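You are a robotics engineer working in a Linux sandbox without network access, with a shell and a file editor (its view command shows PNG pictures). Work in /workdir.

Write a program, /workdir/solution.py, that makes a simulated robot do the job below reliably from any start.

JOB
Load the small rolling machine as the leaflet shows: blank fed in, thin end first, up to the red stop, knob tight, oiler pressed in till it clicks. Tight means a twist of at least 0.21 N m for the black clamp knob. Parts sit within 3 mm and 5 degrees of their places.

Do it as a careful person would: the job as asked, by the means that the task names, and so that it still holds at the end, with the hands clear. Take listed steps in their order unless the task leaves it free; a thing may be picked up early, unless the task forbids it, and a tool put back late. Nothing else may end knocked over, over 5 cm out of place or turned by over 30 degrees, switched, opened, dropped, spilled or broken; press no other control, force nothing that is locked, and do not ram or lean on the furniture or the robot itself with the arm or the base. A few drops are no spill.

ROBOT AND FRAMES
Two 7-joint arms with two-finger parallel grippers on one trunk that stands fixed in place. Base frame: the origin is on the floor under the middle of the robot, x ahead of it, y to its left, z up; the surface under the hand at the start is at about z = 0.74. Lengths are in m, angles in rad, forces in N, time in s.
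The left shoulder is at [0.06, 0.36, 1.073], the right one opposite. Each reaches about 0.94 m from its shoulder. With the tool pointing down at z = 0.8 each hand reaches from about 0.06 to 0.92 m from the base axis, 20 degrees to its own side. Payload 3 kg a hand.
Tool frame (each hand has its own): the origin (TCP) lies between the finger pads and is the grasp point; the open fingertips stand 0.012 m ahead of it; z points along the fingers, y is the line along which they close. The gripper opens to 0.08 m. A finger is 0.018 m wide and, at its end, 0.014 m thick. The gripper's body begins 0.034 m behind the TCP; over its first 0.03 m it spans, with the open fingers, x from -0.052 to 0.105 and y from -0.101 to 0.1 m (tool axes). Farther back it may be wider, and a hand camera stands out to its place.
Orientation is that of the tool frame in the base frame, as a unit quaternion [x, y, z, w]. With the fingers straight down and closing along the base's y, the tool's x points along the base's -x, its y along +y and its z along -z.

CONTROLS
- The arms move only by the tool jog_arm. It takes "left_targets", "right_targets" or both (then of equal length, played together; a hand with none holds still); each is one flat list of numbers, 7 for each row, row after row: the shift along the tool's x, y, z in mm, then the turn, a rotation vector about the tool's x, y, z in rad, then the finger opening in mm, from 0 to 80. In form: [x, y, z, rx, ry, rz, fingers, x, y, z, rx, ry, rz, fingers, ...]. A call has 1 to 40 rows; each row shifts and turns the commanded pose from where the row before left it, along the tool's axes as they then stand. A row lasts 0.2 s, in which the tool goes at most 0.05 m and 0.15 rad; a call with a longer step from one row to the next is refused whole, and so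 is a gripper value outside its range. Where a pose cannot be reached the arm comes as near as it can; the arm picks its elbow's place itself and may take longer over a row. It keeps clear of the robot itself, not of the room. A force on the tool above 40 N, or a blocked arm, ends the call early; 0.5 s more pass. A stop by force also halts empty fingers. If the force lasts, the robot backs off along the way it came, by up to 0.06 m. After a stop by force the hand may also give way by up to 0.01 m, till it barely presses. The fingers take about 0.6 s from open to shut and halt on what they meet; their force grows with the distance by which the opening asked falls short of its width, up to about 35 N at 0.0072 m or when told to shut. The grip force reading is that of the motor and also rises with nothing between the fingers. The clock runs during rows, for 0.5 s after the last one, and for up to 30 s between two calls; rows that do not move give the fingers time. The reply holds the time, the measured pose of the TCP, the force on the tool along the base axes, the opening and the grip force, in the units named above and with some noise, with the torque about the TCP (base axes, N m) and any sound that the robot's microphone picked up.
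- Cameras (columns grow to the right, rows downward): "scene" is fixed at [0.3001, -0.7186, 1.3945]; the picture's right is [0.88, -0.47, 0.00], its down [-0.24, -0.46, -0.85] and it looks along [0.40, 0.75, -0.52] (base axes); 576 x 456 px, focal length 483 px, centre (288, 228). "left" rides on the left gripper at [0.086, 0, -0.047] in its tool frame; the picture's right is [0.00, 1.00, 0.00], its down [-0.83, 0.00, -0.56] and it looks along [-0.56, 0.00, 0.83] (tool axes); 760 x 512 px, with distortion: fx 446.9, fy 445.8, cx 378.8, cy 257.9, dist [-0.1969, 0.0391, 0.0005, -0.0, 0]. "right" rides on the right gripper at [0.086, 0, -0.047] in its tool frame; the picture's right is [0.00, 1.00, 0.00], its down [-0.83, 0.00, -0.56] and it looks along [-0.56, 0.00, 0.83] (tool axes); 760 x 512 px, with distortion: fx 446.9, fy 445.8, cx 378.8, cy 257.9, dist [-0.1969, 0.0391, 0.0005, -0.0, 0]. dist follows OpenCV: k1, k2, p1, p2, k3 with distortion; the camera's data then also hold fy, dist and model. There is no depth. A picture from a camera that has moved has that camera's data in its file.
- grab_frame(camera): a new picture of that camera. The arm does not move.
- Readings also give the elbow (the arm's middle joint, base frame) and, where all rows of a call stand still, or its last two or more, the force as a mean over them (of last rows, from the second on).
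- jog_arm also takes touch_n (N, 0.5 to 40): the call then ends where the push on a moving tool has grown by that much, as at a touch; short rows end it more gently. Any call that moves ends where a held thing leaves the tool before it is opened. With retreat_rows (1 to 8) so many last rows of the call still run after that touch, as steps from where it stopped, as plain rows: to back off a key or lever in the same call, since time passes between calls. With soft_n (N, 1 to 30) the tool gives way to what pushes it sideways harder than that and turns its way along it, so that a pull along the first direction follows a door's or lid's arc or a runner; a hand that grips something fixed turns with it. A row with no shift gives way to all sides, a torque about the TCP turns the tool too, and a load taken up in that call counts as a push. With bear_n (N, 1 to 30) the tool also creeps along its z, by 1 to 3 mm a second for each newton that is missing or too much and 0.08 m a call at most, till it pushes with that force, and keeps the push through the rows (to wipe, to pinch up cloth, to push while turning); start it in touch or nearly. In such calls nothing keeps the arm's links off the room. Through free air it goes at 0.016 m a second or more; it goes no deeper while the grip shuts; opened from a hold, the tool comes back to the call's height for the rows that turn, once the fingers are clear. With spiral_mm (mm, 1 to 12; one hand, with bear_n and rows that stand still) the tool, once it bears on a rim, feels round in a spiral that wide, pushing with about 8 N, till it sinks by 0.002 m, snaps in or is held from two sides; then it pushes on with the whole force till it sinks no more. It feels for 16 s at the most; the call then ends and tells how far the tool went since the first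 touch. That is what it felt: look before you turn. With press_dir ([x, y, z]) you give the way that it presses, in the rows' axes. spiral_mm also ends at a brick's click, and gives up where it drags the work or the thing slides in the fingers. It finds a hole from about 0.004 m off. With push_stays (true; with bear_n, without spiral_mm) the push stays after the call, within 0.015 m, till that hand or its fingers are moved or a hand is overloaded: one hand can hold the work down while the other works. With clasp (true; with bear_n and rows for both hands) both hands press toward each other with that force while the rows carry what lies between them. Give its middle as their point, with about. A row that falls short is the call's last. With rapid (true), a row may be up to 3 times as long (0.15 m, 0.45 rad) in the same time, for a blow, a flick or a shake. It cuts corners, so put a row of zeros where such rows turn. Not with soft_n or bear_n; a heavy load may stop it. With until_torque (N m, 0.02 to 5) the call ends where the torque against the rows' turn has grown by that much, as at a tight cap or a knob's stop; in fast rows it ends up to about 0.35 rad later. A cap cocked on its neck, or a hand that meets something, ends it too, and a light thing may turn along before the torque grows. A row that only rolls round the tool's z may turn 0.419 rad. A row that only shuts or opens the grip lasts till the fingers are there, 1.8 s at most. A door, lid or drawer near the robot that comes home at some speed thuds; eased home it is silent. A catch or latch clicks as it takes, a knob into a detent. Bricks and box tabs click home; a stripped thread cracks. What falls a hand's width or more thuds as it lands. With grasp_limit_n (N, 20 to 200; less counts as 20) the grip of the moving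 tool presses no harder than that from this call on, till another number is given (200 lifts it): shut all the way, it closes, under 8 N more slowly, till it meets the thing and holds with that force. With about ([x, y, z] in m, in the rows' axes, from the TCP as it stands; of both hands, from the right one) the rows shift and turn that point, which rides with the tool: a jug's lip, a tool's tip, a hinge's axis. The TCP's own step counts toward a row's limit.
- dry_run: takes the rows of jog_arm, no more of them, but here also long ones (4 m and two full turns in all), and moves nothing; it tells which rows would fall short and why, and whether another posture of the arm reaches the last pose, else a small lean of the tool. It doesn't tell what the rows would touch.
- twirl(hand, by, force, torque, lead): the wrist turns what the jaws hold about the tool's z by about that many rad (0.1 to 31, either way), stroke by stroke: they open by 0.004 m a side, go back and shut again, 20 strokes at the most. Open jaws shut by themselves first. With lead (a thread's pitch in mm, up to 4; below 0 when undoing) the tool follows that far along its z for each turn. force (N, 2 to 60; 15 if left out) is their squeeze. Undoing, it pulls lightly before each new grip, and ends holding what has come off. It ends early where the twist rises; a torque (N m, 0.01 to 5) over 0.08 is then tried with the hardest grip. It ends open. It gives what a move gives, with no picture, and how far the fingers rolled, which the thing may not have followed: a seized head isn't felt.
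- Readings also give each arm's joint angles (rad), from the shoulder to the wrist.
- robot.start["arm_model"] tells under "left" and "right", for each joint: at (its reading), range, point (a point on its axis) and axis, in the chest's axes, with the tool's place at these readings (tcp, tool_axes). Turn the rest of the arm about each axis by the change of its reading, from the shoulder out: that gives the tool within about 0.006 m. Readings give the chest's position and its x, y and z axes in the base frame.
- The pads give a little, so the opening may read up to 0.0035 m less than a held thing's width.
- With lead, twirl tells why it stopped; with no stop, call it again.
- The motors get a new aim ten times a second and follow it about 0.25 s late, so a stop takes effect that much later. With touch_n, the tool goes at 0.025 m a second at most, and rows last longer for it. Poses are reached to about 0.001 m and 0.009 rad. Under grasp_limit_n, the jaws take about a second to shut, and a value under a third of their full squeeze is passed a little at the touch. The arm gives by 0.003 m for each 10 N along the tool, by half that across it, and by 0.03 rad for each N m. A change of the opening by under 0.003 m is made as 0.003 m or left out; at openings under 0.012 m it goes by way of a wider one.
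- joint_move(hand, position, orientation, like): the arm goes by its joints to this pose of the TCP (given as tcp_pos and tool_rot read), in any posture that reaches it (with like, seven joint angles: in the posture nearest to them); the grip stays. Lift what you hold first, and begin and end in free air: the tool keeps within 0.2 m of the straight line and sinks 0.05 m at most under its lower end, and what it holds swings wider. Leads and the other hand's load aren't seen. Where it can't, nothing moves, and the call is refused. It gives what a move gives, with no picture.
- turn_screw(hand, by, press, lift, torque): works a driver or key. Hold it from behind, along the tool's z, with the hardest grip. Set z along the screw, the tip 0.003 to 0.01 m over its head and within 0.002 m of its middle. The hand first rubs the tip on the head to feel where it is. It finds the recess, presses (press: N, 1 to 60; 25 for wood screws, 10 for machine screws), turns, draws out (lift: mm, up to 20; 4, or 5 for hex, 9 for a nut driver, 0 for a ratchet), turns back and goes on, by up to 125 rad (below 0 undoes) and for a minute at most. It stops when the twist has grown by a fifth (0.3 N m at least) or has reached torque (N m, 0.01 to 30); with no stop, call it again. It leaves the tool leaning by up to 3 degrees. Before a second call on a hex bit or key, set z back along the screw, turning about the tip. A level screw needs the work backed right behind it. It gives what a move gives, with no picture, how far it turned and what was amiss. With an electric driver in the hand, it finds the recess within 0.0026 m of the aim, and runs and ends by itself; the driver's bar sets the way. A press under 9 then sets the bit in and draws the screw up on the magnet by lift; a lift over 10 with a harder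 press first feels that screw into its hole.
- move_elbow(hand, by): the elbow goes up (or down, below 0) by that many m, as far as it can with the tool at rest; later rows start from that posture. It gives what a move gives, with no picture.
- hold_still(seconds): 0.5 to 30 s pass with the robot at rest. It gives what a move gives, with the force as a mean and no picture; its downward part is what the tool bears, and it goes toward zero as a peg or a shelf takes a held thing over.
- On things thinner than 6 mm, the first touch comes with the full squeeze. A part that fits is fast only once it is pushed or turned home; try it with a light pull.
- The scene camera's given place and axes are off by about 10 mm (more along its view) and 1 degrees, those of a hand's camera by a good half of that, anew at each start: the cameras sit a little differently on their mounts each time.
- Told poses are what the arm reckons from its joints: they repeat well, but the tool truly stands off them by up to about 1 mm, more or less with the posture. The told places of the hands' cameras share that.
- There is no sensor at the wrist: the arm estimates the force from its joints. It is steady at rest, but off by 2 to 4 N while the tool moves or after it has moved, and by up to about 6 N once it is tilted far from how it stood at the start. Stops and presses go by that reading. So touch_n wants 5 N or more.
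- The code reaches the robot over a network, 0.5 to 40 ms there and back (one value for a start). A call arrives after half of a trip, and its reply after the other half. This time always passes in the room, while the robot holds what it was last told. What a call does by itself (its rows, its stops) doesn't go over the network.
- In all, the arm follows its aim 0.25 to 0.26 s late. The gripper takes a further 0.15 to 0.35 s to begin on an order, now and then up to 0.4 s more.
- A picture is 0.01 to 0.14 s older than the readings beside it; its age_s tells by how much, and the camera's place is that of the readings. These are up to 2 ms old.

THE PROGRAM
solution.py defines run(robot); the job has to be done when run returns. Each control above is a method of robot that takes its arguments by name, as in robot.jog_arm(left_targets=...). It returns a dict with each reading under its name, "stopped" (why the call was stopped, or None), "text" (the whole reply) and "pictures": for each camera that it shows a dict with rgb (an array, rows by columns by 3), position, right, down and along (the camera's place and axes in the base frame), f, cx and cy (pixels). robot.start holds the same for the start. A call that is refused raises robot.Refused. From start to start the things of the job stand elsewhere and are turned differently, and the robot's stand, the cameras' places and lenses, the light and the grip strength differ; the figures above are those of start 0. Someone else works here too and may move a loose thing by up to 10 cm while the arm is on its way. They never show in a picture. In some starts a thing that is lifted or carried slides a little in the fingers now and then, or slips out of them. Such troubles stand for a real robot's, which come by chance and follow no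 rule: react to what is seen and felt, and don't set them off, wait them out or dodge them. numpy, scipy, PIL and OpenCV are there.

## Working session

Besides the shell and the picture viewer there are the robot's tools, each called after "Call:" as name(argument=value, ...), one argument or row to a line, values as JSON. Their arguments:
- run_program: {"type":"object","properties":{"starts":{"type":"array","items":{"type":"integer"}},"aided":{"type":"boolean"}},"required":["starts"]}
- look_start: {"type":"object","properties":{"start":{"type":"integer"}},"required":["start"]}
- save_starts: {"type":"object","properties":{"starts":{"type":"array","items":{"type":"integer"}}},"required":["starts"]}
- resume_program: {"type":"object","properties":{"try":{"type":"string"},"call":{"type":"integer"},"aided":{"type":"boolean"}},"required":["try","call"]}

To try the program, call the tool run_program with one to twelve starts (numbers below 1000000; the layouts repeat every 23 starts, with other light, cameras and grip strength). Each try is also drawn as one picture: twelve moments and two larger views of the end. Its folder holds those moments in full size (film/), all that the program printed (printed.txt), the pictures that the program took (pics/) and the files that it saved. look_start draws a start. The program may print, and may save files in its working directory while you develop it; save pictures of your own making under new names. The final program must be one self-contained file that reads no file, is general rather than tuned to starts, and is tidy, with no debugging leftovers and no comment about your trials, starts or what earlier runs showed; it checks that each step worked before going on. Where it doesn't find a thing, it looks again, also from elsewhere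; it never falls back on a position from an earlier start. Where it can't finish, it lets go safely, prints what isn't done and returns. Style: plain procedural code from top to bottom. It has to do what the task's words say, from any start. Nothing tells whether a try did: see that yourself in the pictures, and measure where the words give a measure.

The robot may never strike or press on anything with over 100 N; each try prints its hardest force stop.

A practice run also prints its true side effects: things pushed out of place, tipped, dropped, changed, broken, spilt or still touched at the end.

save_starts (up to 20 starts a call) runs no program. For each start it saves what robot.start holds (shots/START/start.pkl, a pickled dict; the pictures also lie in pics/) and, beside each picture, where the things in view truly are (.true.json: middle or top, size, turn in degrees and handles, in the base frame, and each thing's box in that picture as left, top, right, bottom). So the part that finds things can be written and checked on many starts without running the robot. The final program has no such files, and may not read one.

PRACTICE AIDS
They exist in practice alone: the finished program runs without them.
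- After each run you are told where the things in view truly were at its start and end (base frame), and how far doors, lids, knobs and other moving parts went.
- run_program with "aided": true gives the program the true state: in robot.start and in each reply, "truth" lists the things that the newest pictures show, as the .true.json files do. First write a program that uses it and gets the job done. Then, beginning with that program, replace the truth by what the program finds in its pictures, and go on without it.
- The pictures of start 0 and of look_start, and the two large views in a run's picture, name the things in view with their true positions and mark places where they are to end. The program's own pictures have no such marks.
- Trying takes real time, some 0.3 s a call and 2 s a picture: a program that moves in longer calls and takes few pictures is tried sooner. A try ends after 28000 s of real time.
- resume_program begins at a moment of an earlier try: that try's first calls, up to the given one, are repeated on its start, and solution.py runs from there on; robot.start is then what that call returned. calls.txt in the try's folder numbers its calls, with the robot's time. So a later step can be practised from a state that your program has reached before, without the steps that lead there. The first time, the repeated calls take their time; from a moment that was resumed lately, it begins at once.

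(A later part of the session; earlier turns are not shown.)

```bash
cd /workdir && ls && wc -l src/*.py && cat src/10_geom.py src/20_models.py
```

```text
dev
pics
runs
shots
solution.py
src
start0
tools
view
   204 src/10_geom.py
   119 src/20_models.py
   273 src/30_see.py
   150 src/40_room.py
   176 src/50_move.py
   251 src/60_find.py
   211 src/70_plan.py
   431 src/80_act.py
   228 src/85_steps.py
   194 src/90_job.py
  2237 total
from itertools import product

import cv2
import numpy as np
from scipy import ndimage
from scipy.spatial import ConvexHull
from scipy.spatial.transform import Rotation

# ---------------------------------------------------------------- poses (4 x 4, lengths in mm)

EX, EY, EZ = np.eye(3)


def unit(v):
    return np.asarray(v, float) / np.linalg.norm(v)


def frame(place=(0, 0, 0), axes=np.eye(3)):
    pose = np.eye(4)
    pose[:3, :3], pose[:3, 3] = axes, place
    return pose


def shift(x, y, z):
    return frame((x, y, z))


def rot(vector):
    return cv2.Rodrigues(np.asarray(vector, float).copy())[0]


def rotvec(axes):
    return Rotation.from_matrix(axes[:3, :3]).as_rotvec()


def turn(axis, degrees):
    return frame(axes=rot(unit(axis) * np.radians(degrees)))


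def inv(pose):
    return frame(-pose[:3, :3].T @ pose[:3, 3], pose[:3, :3].T)


def carry(pose, points):
    return np.asarray(points, float) @ pose[:3, :3].T + pose[:3, 3]


def nudged(pose, step):
    """The pose after a shift and a turn (six numbers) in its own axes."""
    return pose @ frame(step[:3], rot(step[3:]))


def raised(pose, by):
    return shift(0, 0, by) @ pose


def spun(pose, centre, angles):
    """The pose turned by each of these angles about the vertical through the centre."""
    return np.array([frame(centre) @ turn(EZ, angle) @ frame(-centre) @ pose for angle in angles])


def angle_between(a, b):
    return np.degrees(np.arccos(np.clip(unit(a) @ unit(b), -1, 1)))


def upright(pose, own_axis, direction):
    """The pose turned about its origin, by the least angle, till its own axis has that direction."""
    now = pose[:3, :3] @ own_axis
    axis = np.cross(now, direction)
    if np.linalg.norm(axis) < 1e-9:
        return pose.copy()
    return frame(pose[:3, 3], turn(axis, angle_between(now, direction))[:3, :3] @ pose[:3, :3])


# ---------------------------------------------------------------- shapes made of convex solids

def solid(corners, fitted=True):
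    """A convex solid. The edges of a fitted one are looked for in the pictures."""
    corners = np.asarray(corners, float)
    hull = ConvexHull(corners)
    edges = []
    for i, triangle in enumerate(hull.simplices):
        for k, j in enumerate(hull.neighbors[i]):
            a, b = hull.equations[i, :3], hull.equations[j, :3]
            if fitted and j > i and a @ b < 0.99999:
                edges.append((*corners[np.delete(triangle, k)], a, b))
    first = np.unique(hull.equations.round(4) + 0.0, axis=0, return_index=True)[1]
    return {"corners": corners, "planes": hull.equations[first], "edges": edges,
            "triangles": corners[hull.simplices], "middle": corners.mean(0), "clear": False, "dull": False,
            "radius": np.linalg.norm(corners - corners.mean(0), axis=1).max() + 2}


def dull(part):
    """A solid whose faces look alike, so that only its outline shows."""
    return {**part, "dull": True}


def block(x0, x1, y0, y1, z0, z1, fitted=True):
    return solid([(x, y, z) for x in (x0, x1) for y in (y0, y1) for z in (z0, z1)], fitted)


def prism(outline, y0, y1, fitted=True):
    """An outline in x and z, drawn out along y."""
    return solid([(x, y, z) for x, z in outline for y in (y0, y1)], fitted)


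def ring(centre, axis, radius, count=24):
    u = unit(np.cross(axis, EX if abs(axis[0]) < 0.9 else EY))
    angles = np.arange(count) * 2 * np.pi / count
    return centre + radius * (np.outer(np.cos(angles), u) + np.outer(np.sin(angles), np.cross(axis, u)))


def lathe(origin, axis, profile, fitted=True, count=24):
    """A turned solid; the profile lists (distance along the axis, radius)."""
    return solid(np.vstack([ring(np.add(origin, axis * s), axis, r, count) for s, r in profile]), fitted)


def vee(x, half, notch, apex, y0, y1, z0, z1, fitted=True):
    """The two halves of a block with a V notch along y."""
    return [prism([(x, z0), (x + s * half, z0), (x + s * half, z1), (x + s * notch, z1), (x, apex)], y0, y1, fitted)
            for s in (-1, 1)]


def mark(points, normal):
    """A closed line on a face: the rim of a pocket, a hole or a screw head."""
    points = np.asarray(points, float)
    return [(a, b, normal, normal) for a, b in zip(points, np.roll(points, -1, 0))]


def pocket(x, y, z, dx, dy):
    return mark([(x + a * dx / 2, y + b * dy / 2, z) for a, b in ((-1, -1), (1, -1), (1, 1), (-1, 1))], EZ)


def hole(centre, axis, radius):
    return mark(ring(np.array(centre, float), axis, radius, 16), axis)


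def depth_in(model, points):
    """How deep each point lies in the model's solids; below 0 outside them."""
    over = points @ model["planes"][:, :3].T + model["planes"][:, 3]
    return -np.maximum.reduceat(over, model["firsts"], axis=1).min(1)


def make_model(solids, marks=(), spacing=2.0):
    """Gathers solids into one rigid thing, with points spread along its edges and over its faces."""
    model = {"solids": solids, "planes": np.vstack([s["planes"] for s in solids]),
             "firsts": np.cumsum([0] + [len(s["planes"]) for s in solids[:-1]]),
             "corners": np.vstack([s["corners"] for s in solids]), "slack": 0.4}
    low, high = model["corners"].min(0), model["corners"].max(0)
    model["middle"], model["radius"] = (low + high) / 2, np.linalg.norm(high - low) / 2
    rows = [np.zeros((0, 13))]
    for source, edges in enumerate([s["edges"] for s in solids] + list(marks)):
        for a, b, n1, n2 in edges:
            count = max(1, round(np.linalg.norm(b - a) / spacing))
            at = a + np.outer((np.arange(count) + 0.5) / count, b - a)
            rows.append(np.hstack([at, np.tile([*unit(b - a), *n1, *n2, source], (count, 1))]))
    rows = np.vstack(rows)
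    at, n1, n2 = rows[:, :3], rows[:, 6:9], rows[:, 9:12]
    cosine = (n1 * n2).sum(1, keepdims=True)
    bend = np.maximum(np.sqrt(np.maximum(1 - cosine ** 2, 0)), 1e-6)
    keep = depth_in(model, at) < 0.2
    for a, b in ((n1, n2), (n2, n1)):
        beyond = at + 0.4 * (b - a * cosine) / bend
        flush = (depth_in(model, beyond - 0.05 * a) > 0) & (depth_in(model, beyond + 0.05 * a) < 0)
        keep &= ~flush | (bend[:, 0] < 0.01)
    rows = rows[keep]
    outline_only = np.isin(rows[:, 12], [i for i, part in enumerate(solids) if part["dull"]])
    model.update(at=rows[:, :3], way=rows[:, 3:6], n1=rows[:, 6:9], n2=rows[:, 9:12], source=rows[:, 12],
                 sharp=((cosine[:, 0] < 0.85) | (bend[:, 0] < 0.01))[keep] & ~outline_only)
    return model


def skin(solids, spacing):
    """Points spread over the faces of some solids."""
    points = []
    for a, b, c in np.vstack([s["triangles"] for s in solids]):
        n = int(np.ceil(max(np.linalg.norm(b - a), np.linalg.norm(c - a), np.linalg.norm(c - b)) / spacing * 1.5))
        u, v = np.nonzero(np.add.outer(np.arange(n + 1), np.arange(n + 1)) <= n)
        points.append(a + np.outer(u / n, b - a) + np.outer(v / n, c - a))
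    points = np.vstack(points)
    return points[np.unique(np.round(points / spacing), axis=0, return_index=True)[1]]


def hidden_by(model, pose, points, eye):
    """Which points the model hides from the eye."""
    back = inv(pose)
    points, eye = carry(back, points), carry(back, eye)
    rays = points - eye
    length = np.linalg.norm(rays, axis=1)
    hidden = np.zeros(len(points), bool)
    for part in model["solids"]:
        to_middle = part["middle"] - eye
        along = rays @ to_middle / length
        near = np.nonzero((to_middle @ to_middle - along ** 2 < part["radius"] ** 2) & ~hidden
                          & (along - part["radius"] < length))[0]
        if len(near) and not part["clear"]:
            rate = rays[near] @ part["planes"][:, :3].T
            rate[np.abs(rate) < 1e-9] = 1e-9
            meet = -(part["planes"][:, :3] @ eye + part["planes"][:, 3] + model["slack"]) / rate
            enter = np.where(rate < 0, meet, 0).max(1)
            hidden[near] = np.maximum(enter, 0) < np.where(rate > 0, meet, 1).min(1).clip(max=1)
    return hidden


# ---------------------------------------------------------------- the things of the job
# The machine's frame lies on the bench top; its y is the way in which the blank is fed.

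AXIS_Z, FLOOR_Z = 70.0, 16.0          # heights of the feed axis and of all pockets' floors
RAIL_Z, PLATE_Z = 22.0, 28.0
REST_YS = (-102.0, -198.0)
STUD = np.array([23.0, -258.0, 92.0])
SOCKET = np.array([0.0, -7.0, 109.4])
STOP_Y, GUARD_Y, HOLDER_Y, PUSHER_X = 88.0, 44.0, -20.0, 11.0

MACHINE = make_model([
    block(-35, 48, -301, -22, 0, FLOOR_Z, False),
    block(-33.5, 47.1, -300.1, -23, FLOOR_Z, RAIL_Z, False),
    block(-98, 98, -22, 210, 0, FLOOR_Z, False),
    block(-96, 96, -23.8, 115.8, FLOOR_Z, PLATE_Z),
    block(-90, 90, 118, 208, FLOOR_Z, 118, False),
    dull(block(-93.7, 93.2, 115, 209.3, 117.6, 122.6)),
    block(-26, 26, HOLDER_Y, 6.1, PLATE_Z, 100.2),
    lathe(SOCKET, EZ, [(-9.2, 8), (0, 8)]),
    lathe(STUD, EZ, [(-76, 3.9), (0, 3.9)]),
    *[lathe((x, 0, AXIS_Z), EY, profile, False, 12) for x in (-42, 42)
      for profile in ([(25, 37), (65, 37)], [(65, 10), (110, 10)], [(109, 19), (118, 19)], [(17, 16), (25, 16)])],
    dull(block(-122, -78, -370.3, -70, 0.4, 4)),
    *vee(-100, 17, 13, 16, -143, -127, 4, 29, False), *vee(-100, 17, 13, 16, -313, -297, 4, 29, False),
    dull(block(-181.1, -128.9, 16.2, 128.1, 0.4, 4)),
    lathe((-155, 38, 0), EZ, [(4, 10.6), (15.5, 10.6)]),
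    *vee(-155, 22, 18, 8, 100, 123, 4, 26, False),
], [
    mark([(-33.5, -24, RAIL_Z), (-33.5, -300.1, RAIL_Z), (47.1, -300.1, RAIL_Z), (47.1, -24, RAIL_Z)], EZ)[:3],
    *[pocket(0, y, RAIL_Z, 40.8, 24.8) for y in REST_YS], pocket(PUSHER_X, STUD[1], RAIL_Z, 50.8, 36.8),
    pocket(0, STOP_Y, PLATE_Z, 20.8, 20.8), *[pocket(x, GUARD_Y, PLATE_Z, 5.9, 57.4) for x in (-86.5, 86.5)],
    hole(SOCKET, EZ, 4.4), hole((0, HOLDER_Y, AXIS_Z), -EY, 14.5),
    *[hole((x, y, PLATE_Z + 0.3), EZ, 4.5) for x in (-84, 84) for y in (-10, 102)],
], 3.0)


# Each part's z is its axis or its upright; standing parts have their origin under the foot.
def turned(*profiles):
    return [lathe((0, 0, 0), EZ, profile) for profile in profiles]


def footed(outline, half, chamfer):
    """A prism along y whose foot is chamfered; the outline lists (x, z), and x = 0 is a cut through the part."""
    foot = [(x - np.sign(x) * chamfer, side * (half - chamfer), 0) for x, z in outline if z == 0 for side in (-1, 1)]
    return solid(foot + [(x, side * half, max(z, chamfer)) for x, z in outline for side in (-1, 1)])


def lobes(profile):
    """A grip with six lobes, as three pairs; the profile lists (height, mean radius)."""
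    angles = np.array([-38, -30, -15, -7.5, 0, 7.5, 15, 30, 38])
    bulge = np.where(np.abs(angles) > 30, 0.85, 1 + 0.077 * np.cos(np.radians(6 * angles)))
    return [solid([turn(EZ, a + pair + side)[:3, 0] * radius * b + EZ * z
                   for z, radius in profile for a, b in zip(angles, bulge) for side in (0, 180)]) for pair in (0, 60, 120)]


MODELS = {
    "rest": make_model([footed([(0, 0), (s * 20, 0), (s * 20, 57), (s * 13.3, 57), (0, 43.9)], 11.95, 1.3) for s in (-1, 1)]),
    "stop": make_model([footed([(-9.8, 0), (9.8, 0), (9.8, 88), (-9.8, 88)], 9.8, 2)]
                       + turned([(88, 9), (92, 13), (109.9, 13), (112, 11.1)])),
    "bush": make_model(turned([(-12, 16.9), (0, 16.9)], [(0, 13), (24.7, 13), (26.2, 11.5)]), [hole((0, 0, -12), -EZ, 11.5)]),
    "blank": make_model(turned([(-150, 6), (-149, 7.05), (126.1, 7.05), (130, 4.4)], [(130, 4.4), (149.1, 4.4), (150, 3.5)])),
    "pusher": make_model([footed([(-25.1, 0), (25.1, 0), (25.1, 68), (-25.1, 68)], 18.05, 1.3),
                          lathe((-11, 0, 54), EY, [(18, 7), (31.1, 7), (34.8, 5.1)])], [hole((12, 0, 68), EZ, 4.8)]),
    "knob": make_model(turned([(0, 8.5), (10, 8.5)]) + lobes([(10, 15.85), (20.8, 15.85), (24, 13.1)])),
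    "oiler": make_model(turned([(0, 2.9), (0.8, 3.7), (9.1, 3.7)], [(9.1, 8), (14.2, 8)], [(14.2, 8), (17.1, 12), (20.2, 12)],
                               [(20.2, 11.85), (40.3, 11.85)], [(40.3, 12), (43.4, 12), (46, 4)])),
    "guard": make_model([dull(block(-89.4, 89.4, s * 24.2, s * 27.9, 102, 103.75)) for s in (-1, 1)]
                        + turned([(102, 6.9), (109, 6.9)], [(109, 6.9), (111.8, 11.9), (123.9, 11.9), (126, 10.1)])
                        + [{**dull(pane), "clear": True} for pane in (block(-89.2, -84.25, -27.45, 27.45, 0, 101.7),
                                                                      block(84.25, 89.2, -27.45, 27.45, 0, 101.7),
                                                                      block(-89, 89, -27.4, 27.4, 97.5, 101.7, False))]),
}

# Each part's colour, with the solids that have it, and into how many like sectors it falls about its z.
PAINT = {"rest": ("green", [0, 1]), "stop": ("red", [0, 1]), "bush": ("gold", [0, 1]), "blank": ("grey", [0, 1]),
         "pusher": ("blue", [0]), "knob": ("black", [1, 2, 3]), "oiler": ("gold", [0, 1, 2, 3, 4]), "guard": ("gold", [0, 1, 3])}
SECTORS = {"rest": 2, "stop": 4, "bush": 36, "blank": 36, "pusher": 1, "knob": 6, "oiler": 36, "guard": 2}

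# The ways in which each part can lie, as turns from its upright; the first is how it is laid out.
STANCES = {"rest": [(EX, 0), (EX, 90), (EY, 90), (EX, 180)], "stop": [(EX, 0), (EX, 88), (EX, 180)],
           "bush": [(EX, 99), (EX, 0), (EX, 180)], "blank": [(EX, 90)],
           "pusher": [(EX, 0), (EX, 90), (EY, 90), (EY, -90), (EX, 180), (EX, -65)],
           "knob": [(EX, 0), (EX, 180), (EX, 52)], "oiler": [(EX, 90), (EX, 180)], "guard": [(EX, 0), (EX, 90)]}
STEADY = {"rest": STANCES["rest"][:3], "stop": STANCES["stop"][:2], "pusher": STANCES["pusher"][:4], "bush": STANCES["bush"][:2],
          "knob": STANCES["knob"][:1] + STANCES["knob"][2:], "oiler": STANCES["oiler"][:1],
          "blank": STANCES["blank"], "guard": STANCES["guard"][:1]}

# Where each part belongs, in the machine's frame and in the leaflet's order.
PLACES = {"front rest": shift(0, REST_YS[0], FLOOR_Z), "rear rest": shift(0, REST_YS[1], FLOOR_Z),
          "stop": shift(0, STOP_Y, FLOOR_Z), "bush": shift(0, HOLDER_Y, AXIS_Z) @ turn(EX, -90),
          "blank": shift(0, STOP_Y - 160, AXIS_Z) @ turn(EX, -90), "pusher": shift(PUSHER_X, STUD[1], FLOOR_Z),
          "knob": shift(*STUD[:2], FLOOR_Z + 68), "oiler": shift(*(SOCKET - 9 * EZ)), "guard": shift(0, GUARD_Y, FLOOR_Z)}

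LEAFLET = make_model([prism([(0, 0), (0, 3), (189, 265), (193, 265), (193, 0)], -210, 210)], spacing=5.0)

# The hand in the tool's frame, and one finger with its pad on the plane y = 0.
HAND = make_model([
    solid([(x * a, y * b, z) for a in (-1, 1) for b in (-1, 1)
           for x, y, z in ((17, 95, -34), (20, 101, -42), (21, 102, -100), (32, 32, -98), (16, 100, -126))], False),
    block(-52, -20, -17, 17, -83, -45, False),
    prism([(74, -56), (94, -44), (107, -66), (88, -80)], -14, 14, False),
    prism([(86, -58), (90, -70), (28, -100), (24, -88)], -6, 6, False),
    lathe((0, 0, 0), EZ, [(-150, 48), (-106, 48)], False, 12),
    block(-30, 30, -90, 90, -152, -106, False),
])
FINGER = make_model([
    block(-9, 9, 0, 14, -6, 12, False),
    solid([(x * a, y, z) for a in (-1, 1)
           for x, y, z in ((9, 0, -6), (9, 14, 0), (10.5, 8, -22), (10.5, 26, -20), (10.5, 8, -34), (10.5, 26.5, -34))], False),
])
FINGER["slack"] = -1.5


# The sharp edges of each finger's black pad, on the side that the camera sees.
PAD_EDGES = [((8.65, 9.5, -4), (8.65, 9.5, 7)), ((-6, 7.8, -6.35), (6, 7.8, -6.35)),
             ((8.55, 3, 9.8), (8.55, 7, 9.8)), ((-8.8, 3, -5.6), (-8.8, 7, -5.6))]
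PADS = [make_model([block(-1, 1, 4, 5, 0, 1, False)],
                   [[(*np.multiply(edge, (side, 1, 1)), *[unit((side, 0, -1))] * 2) for edge in PAD_EDGES]], 1.0)
        for side in (1, -1)]
```

```bash
cd /workdir && cat src/40_room.py src/50_move.py
```

```text
# ---------------------------------------------------------------- what is known of the room

SCENE = {"bench": 740.0, "top": None, "machine": None, "leaflet": None}
PARTS = {}                            # the pose of each loose part, by its name
LAST_SEEN = {}                        # for a part that has gone missing, where it last was
DONE = []                             # the parts that are fitted
HELD = {}                             # for a hand that holds a part: its name and its pose in the tool's frame
MAP_CORNER, MAP_SIZE = np.array([400.0, -800.0]), (800, 1500)
GAPS = np.array([1, 2, 3, 5, 8, 12, 20])
TRAVEL_Z = 140.0                      # an empty hand travels this high, above any loose part
CARRY_GAP = 20.0                      # a load goes only this far above what is under it, so that it cannot fall far


def kind(name):
    return name.split()[-1]


def model_of(name):
    return MODELS[kind(name)]


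def loose_parts():
    return [name for name in PARTS if name not in DONE]


def surroundings(*left_out):
    """The things that may hide something or stand in the way, each as its model and its pose."""
    fixed = [(m, SCENE[key]) for m, key in ((MACHINE, "machine"), (LEAFLET, "leaflet")) if SCENE[key] is not None]
    return fixed + [(model_of(name), pose) for name, pose in PARTS.items() if name not in left_out]


def height_map(things):
    """For each mm of the bench, how high these things stand on it."""
    heights = np.zeros(MAP_SIZE, np.float32)
    for model, pose in things:
        for part in model["solids"]:
            corners = carry(pose, part["corners"]) - (*MAP_CORNER, SCENE["bench"])
            low = np.floor(corners[:, :2].min(0)).astype(int).clip(0, MAP_SIZE)
            high = (np.ceil(corners[:, :2].max(0)).astype(int) + 1).clip(0, MAP_SIZE)
            x, y = np.ogrid[low[0]:high[0], low[1]:high[1]]
            top = np.full(high - low, np.inf)
            for a, b, c, d in ConvexHull(corners).equations:
                if c > 1e-3:
                    top = np.minimum(top, (0.3 * np.hypot(a, b) - d - a * x - b * y) / c)
            for a, b, d in ConvexHull(corners[:, :2]).equations:
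                top[a * x + b * y + d > 0.3] = 0
            patch = heights[low[0]:high[0], low[1]:high[1]]
            patch[:] = np.maximum(patch, top)
    return heights


def widened(heights, gap):
    return cv2.dilate(heights, cv2.getStructuringElement(cv2.MORPH_ELLIPSE, (2 * gap + 1,) * 2))


def obstacle_map(things):
    """The height map, widened by each of the gaps."""
    layers = [height_map(things)]
    for step in np.diff(np.r_[0, GAPS]):
        layers.append(widened(layers[-1], int(step)))
    return np.dstack(layers[1:])


def height_at(heights, points):
    cell = np.round(points[..., :2] - MAP_CORNER).astype(int).clip(0, np.array(MAP_SIZE) - 1)
    return heights[cell[..., 0], cell[..., 1]] + SCENE["bench"]


def carry_all(poses, points):
    return points @ poses[:, :3, :3].transpose(0, 2, 1) + poses[:, None, :3, 3]


def gap_of(obstacles, points, headroom):
    """For each set of points, the widest of the gaps that they keep; headroom is the share of it kept from above."""
    spare = (points[..., 2:] - height_at(obstacles, points)).min(-2)
    return np.where(spare >= np.maximum(GAPS * headroom, 0.8), GAPS, 0).max(-1)


# ---------------------------------------------------------------- what the arms can reach

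SHOULDER = {}
ROLL_MIDDLE, ROLL_SWING = {"left": 45.0, "right": -45.0}, 164.0
UPPER_ARM, FOREARM, WRIST_OFFSET, WRIST_BACK = 326.6, 392.8, 88.0, 207.0
DOWN = np.diag([-1.0, 1.0, -1.0, 1.0])
HAND_SKIN, FINGER_SKIN = skin(HAND["solids"], 9.0), skin(FINGER["solids"], 4.0)
HAND_SKIN = HAND_SKIN[depth_in(HAND, HAND_SKIN) < 1]
WRIST_SKIN = np.vstack([ring(-EZ * 66 * np.cos(a), EZ, 66 * np.sin(a), n) for a, n in ((0, 1), (0.5, 8), (1, 14), (1.5, 18))])


def posture(hand, tools):
    """For each tool pose: the reach to spare, the wrist's roll and its bend to spare, and its two joints."""
    z = tools[:, :3, 2]
    back = tools[:, :3, 3] - WRIST_BACK * z
    along = ((back - SHOULDER[hand]) * z).sum(1)
    across = back - SHOULDER[hand] - along[:, None] * z
    radius = np.linalg.norm(across, axis=1)
    out = across / radius[:, None]
    stretch = np.hypot(along, radius - WRIST_OFFSET)
    roll = np.degrees(np.arctan2((out * tools[:, :3, 1]).sum(1), -(out * tools[:, :3, 0]).sum(1)))
    corner = np.arccos(((FOREARM ** 2 + stretch ** 2 - UPPER_ARM ** 2) / (2 * FOREARM * stretch)).clip(-1, 1))
    return {"reach": np.minimum(UPPER_ARM + FOREARM - stretch, stretch - 220),
            "roll": (roll - ROLL_MIDDLE[hand] + 180) % 360 - 180,
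            "bend": np.degrees(np.arctan2(radius - WRIST_OFFSET, along) - corner) + 21,
            "joints": np.stack([back, back - WRIST_OFFSET * out], 1)}


def strain(hand, tools):
    """A cost for each tool pose that grows toward the arm's limits and is endless beyond them."""
    arm = posture(hand, tools)
    spare = np.array([arm["reach"] - 4, ROLL_SWING - 14 - np.abs(arm["roll"]), arm["bend"] - 4])
    cost = (3 * np.exp(-spare.clip(0) / np.array([[14], [14], [8]]))).sum(0)
    return np.where((spare > 0).all(0), cost, np.inf)


def finger_points(opening):
    one = FINGER_SKIN + EY * opening / 2
    return np.vstack([one, one * (1, -1, 1)])


def body_points(hand, tools):
    wrist = posture(hand, tools)["joints"][:, :, None] + WRIST_SKIN
    return np.concatenate([carry_all(tools, HAND_SKIN), wrist.reshape(len(tools), -1, 3)], 1)


def lean_and_yaw(tool):
    """A tool's turn, split into a turn about the vertical and then a lean."""
    level = upright(tool, EZ, -EZ)[:3, :3]
    return rotvec(tool[:3, :3] @ level.T), np.arctan2(-level[0, 1], level[1, 1])


def sweep(hand, start, end):
    """Poses, three to a row, along the straight way between two; the hand turns the way round that its wrist allows."""
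    (lean0, yaw0), (lean1, yaw1) = lean_and_yaw(start), lean_and_yaw(end)
    ways = []
    for swing in (yaw1 - yaw0 + np.pi) % (2 * np.pi) - np.pi + np.array([0, -2 * np.pi, 2 * np.pi]):
        count = 3 * int(1 + max(np.linalg.norm(end[:3, 3] - start[:3, 3]) / 41, np.hypot(swing, np.linalg.norm(lean1 - lean0)) / 0.125))
        ways.append(np.array([frame(start[:3, 3] * (1 - s) + end[:3, 3] * s,
                                    rot(lean0 * (1 - s) + lean1 * s) @ rot(EZ * (yaw0 + swing * s)) @ DOWN[:3, :3])
                              for s in np.linspace(0, 1, count + 1)]))
        if np.abs(np.diff(posture(hand, ways[-1])["roll"])).max() < 180:
            return ways[-1]
    return ways[0]


def line(start, end, stride=42.0, swing=0.13):
    """Poses in even steps from one pose to another, without the first."""
    way, spin = end[:3, 3] - start[:3, 3], rotvec(end[:3, :3] @ start[:3, :3].T)
    count = int(max(np.linalg.norm(way) / stride, np.linalg.norm(spin) / swing)) + 1
    return [frame(start[:3, 3] + way * s, rot(spin * s) @ start[:3, :3]) for s in np.arange(1, count + 1) / count]

# ---------------------------------------------------------------- moving and looking

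LINK = {}                             # the robot and its newest readings
JAWS = {"left": 80.0, "right": 80.0}  # the opening last asked of each hand
AIM = {}                              # the pose last asked of each hand
HEARD = []                            # what the microphone has picked up
OTHER = {"left": "right", "right": "left"}


class Trouble(Exception):
    """A step did not go as it should."""


def order(control, **arguments):
    try:
        LINK["reply"] = getattr(LINK["robot"], control)(**arguments)
    except LINK["robot"].Refused as refusal:
        raise Trouble(f"{control} was refused: {refusal}")
    HEARD.append(str(LINK["reply"].get("heard", "")))
    return LINK["reply"]


def reading(hand, name):
    return np.array(LINK["reply"][f"{hand}_{name}"], float)


def tool_pose(hand):
    return frame(reading(hand, "tcp_pos") * 1000, Rotation.from_quat(reading(hand, "tool_rot")).as_matrix())


def width(hand):
    return float(reading(hand, "grip_width")) * 1000


def follow(hand, poses, still=0, **options):
    """Leads the tool through the poses, and tells why it was stopped, if it was."""
    path = [AIM[hand]] + list(poses)
    steps = [inv(a) @ b for a, b in zip(path, poses)] + [np.eye(4)] * still
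    rows = np.array([[*step[:3, 3], *rotvec(step), JAWS[hand]] for step in steps])
    AIM[hand] = path[-1]
    for first in range(0, len(rows), 40):
        reply = order("jog_arm", **{f"{hand}_targets": rows[first:first + 40].ravel().tolist()}, **options)
        if "row's line" in reply["text"]:
            on_line = [pose for a, b in zip(path, poses) for pose in [a] + line(a, b, 0.1, 0.002)]
            AIM[hand] = min(on_line, key=lambda pose, now=tool_pose(hand): np.hypot(*miss(pose, now)))
        elif reply["stopped"] or "out of reach" in reply["text"]:
            AIM[hand] = tool_pose(hand)
        else:
            continue
        break
    if hand in HELD and (width(hand) < 4 or "left the tool" in reply["text"]):
        name = HELD.pop(hand)[0]
        LAST_SEEN[name] = tool_pose(hand)[:3, 3]
        raise Trouble(f"the {name} has slipped out of the fingers")
    return reply["stopped"]


def set_jaws(hand, opening):
    JAWS[hand] = float(np.clip(opening, 0, 80))
    follow(hand, [], still=2)


def miss(a, b):
    """How far two poses lie apart, in mm and in degrees."""
    return np.linalg.norm(a[:3, 3] - b[:3, 3]), np.degrees(np.linalg.norm(rotvec(inv(a) @ b)))


def move(hand, poses, still=0):
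    """A move through free air, which has to arrive."""
    stopped = follow(hand, poses, still)
    distance, angle = miss(tool_pose(hand), poses[-1])
    if stopped or distance > 12 or angle > 5:
        raise Trouble(f"the {hand} hand did not arrive ({stopped or 'out of reach'})")
    now, aim = tool_pose(hand), AIM[hand]     # the arm rounds its aim; a larger gap is an error in the note of it
    gap, twist = now[:3, 3] - aim[:3, 3], rotvec(now @ inv(aim))
    AIM[hand] = frame(now[:3, 3] - gap.clip(-0.6, 0.6), rot(-twist.clip(-0.006, 0.006)) @ now[:3, :3])


def load_points(hand):
    """Points on the fingers and on what they hold, in the tool's frame."""
    points = finger_points(max(width(hand), JAWS[hand]))
    if hand in HELD:
        name, in_hand = HELD[hand]
        points = np.vstack([points, carry(in_hand, skin(model_of(name)["solids"], 8.0))])
    return points


def lift_needed(hand, tools, gap, margin, lowest=0.0):
    """By how much each tool pose must be raised to keep all that goes with it the margin above what is within the gap."""
    points = np.concatenate([body_points(hand, tools), carry_all(tools, load_points(hand))], 1)
    floor = height_at(widened(height_map(surroundings()), gap), points) + margin
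    return (np.maximum(floor, SCENE["bench"] + lowest) - points[..., 2]).max(1)


def lift_to_travel(hand, tools):
    return lift_needed(hand, tools, 20, CARRY_GAP) if hand in HELD else lift_needed(hand, tools, 20, 15, TRAVEL_Z)


def route(hand, start, end):
    """The way from one pose to another, which rises and sinks once to clear all that lies between them."""
    across = sweep(hand, start, end)
    heights = ndimage.maximum_filter1d(across[:, 2, 3] + lift_to_travel(hand, across), 7)
    if hand in HELD:
        heights[[0, -1]] = np.maximum(heights[[0, -1]], (start[2, 3], end[2, 3]))
    else:
        heights = np.maximum(heights.max(), across[:, 2, 3])
    across[:, 2, 3] = np.minimum(np.maximum.accumulate(heights), np.maximum.accumulate(heights[::-1])[::-1])
    stations = [start, *across[::3], end]
    return [pose for a, b in zip(stations, stations[1:]) for pose in line(a, b, 48, 0.145)]


def parking(hand):
    return shift(SHOULDER[hand][0] + 330, SHOULDER[hand][1] * 1.3, SCENE["bench"] + 330) @ DOWN


def park(hand):
    if miss(tool_pose(hand), parking(hand))[0] > 30:
        move(hand, route(hand, AIM[hand], parking(hand)))


def travel(hand, target):
    park(OTHER[hand])
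    move(hand, route(hand, AIM[hand], target), still=1)


def snap(hand):
    picture = LINK["robot"].grab_frame(camera=hand)["pictures"][hand]
    return make_view(hand, picture, tool_pose(hand), width(hand))


CAMERA_IN_TOOL = shift(86, 0, -47) @ turn(EY, -34.2) @ turn(EZ, 90)


def viewpoints(target, azimuths, elevations, distance):
    """Tool poses whose camera looks at the target along each of these azimuths, down by each of these elevations."""
    return np.array([frame(target) @ turn(EZ, a) @ turn(EY, 90 + e) @ turn(EZ, 90) @ shift(0, 0, -distance)
                     @ inv(CAMERA_IN_TOOL) for a, e in zip(azimuths, elevations)])


def look_at(hand, target, azimuth, elevation, distance):
    """A picture of the target, from as near to the wished side as the arm gets."""
    sideways, up = (g.ravel() for g in np.meshgrid(np.arange(-90, 91, 10), np.arange(-30, 21, 5)))
    tools = viewpoints(target, azimuth + sideways, elevation + up, distance)
    cost = strain(hand, tools) + (sideways / 25) ** 2 + (up / 10) ** 2
    cost[lift_to_travel(hand, tools) > 0] = np.inf
    if np.isinf(cost.min()):
        return []
    JAWS[hand] = 80.0
    travel(hand, tools[cost.argmin()])
    return [snap(hand)]


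# For each hand: the point of the machine's frame to look at, the azimuth, the elevation and the distance.
SURVEY = {"right": [((-60, -330, 0), -60, 62, 400), ((-80, -320, 0), 0, 66, 400), ((-40, -220, 0), 75, 55, 390),
                    ((-10, -140, 20), 35, 78, 330), ((0, -100, 40), 5, 42, 300)],
          "left": [((-60, 180, 0), 55, 62, 400), ((-90, 170, 0), 0, 66, 400), ((-60, 110, 0), -75, 58, 400),
                   ((-20, -30, 20), -35, 78, 330), ((0, -60, 40), -5, 42, 300)]}


def survey():
    views = []
    for hand, looks in SURVEY.items():
        for point, *side in looks:
            views += look_at(hand, carry(SCENE["machine"], point), *side)
    return views


def connect(robot):
    """Takes in the robot's stand; gives the pictures of the start."""
    LINK.update(robot=robot, reply=robot.start)
    chest = frame(np.array(robot.start["chest position"]) * 1000, np.array(robot.start["chest axes"], float).T)
    for hand in JAWS:
        AIM[hand] = tool_pose(hand)
        SHOULDER[hand] = carry(chest, np.array(robot.start["arm_model"][hand]["point"][1]) * 1000)
    return [make_view(hand, robot.start["pictures"][hand], tool_pose(hand), width(hand)) for hand in JAWS]
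```

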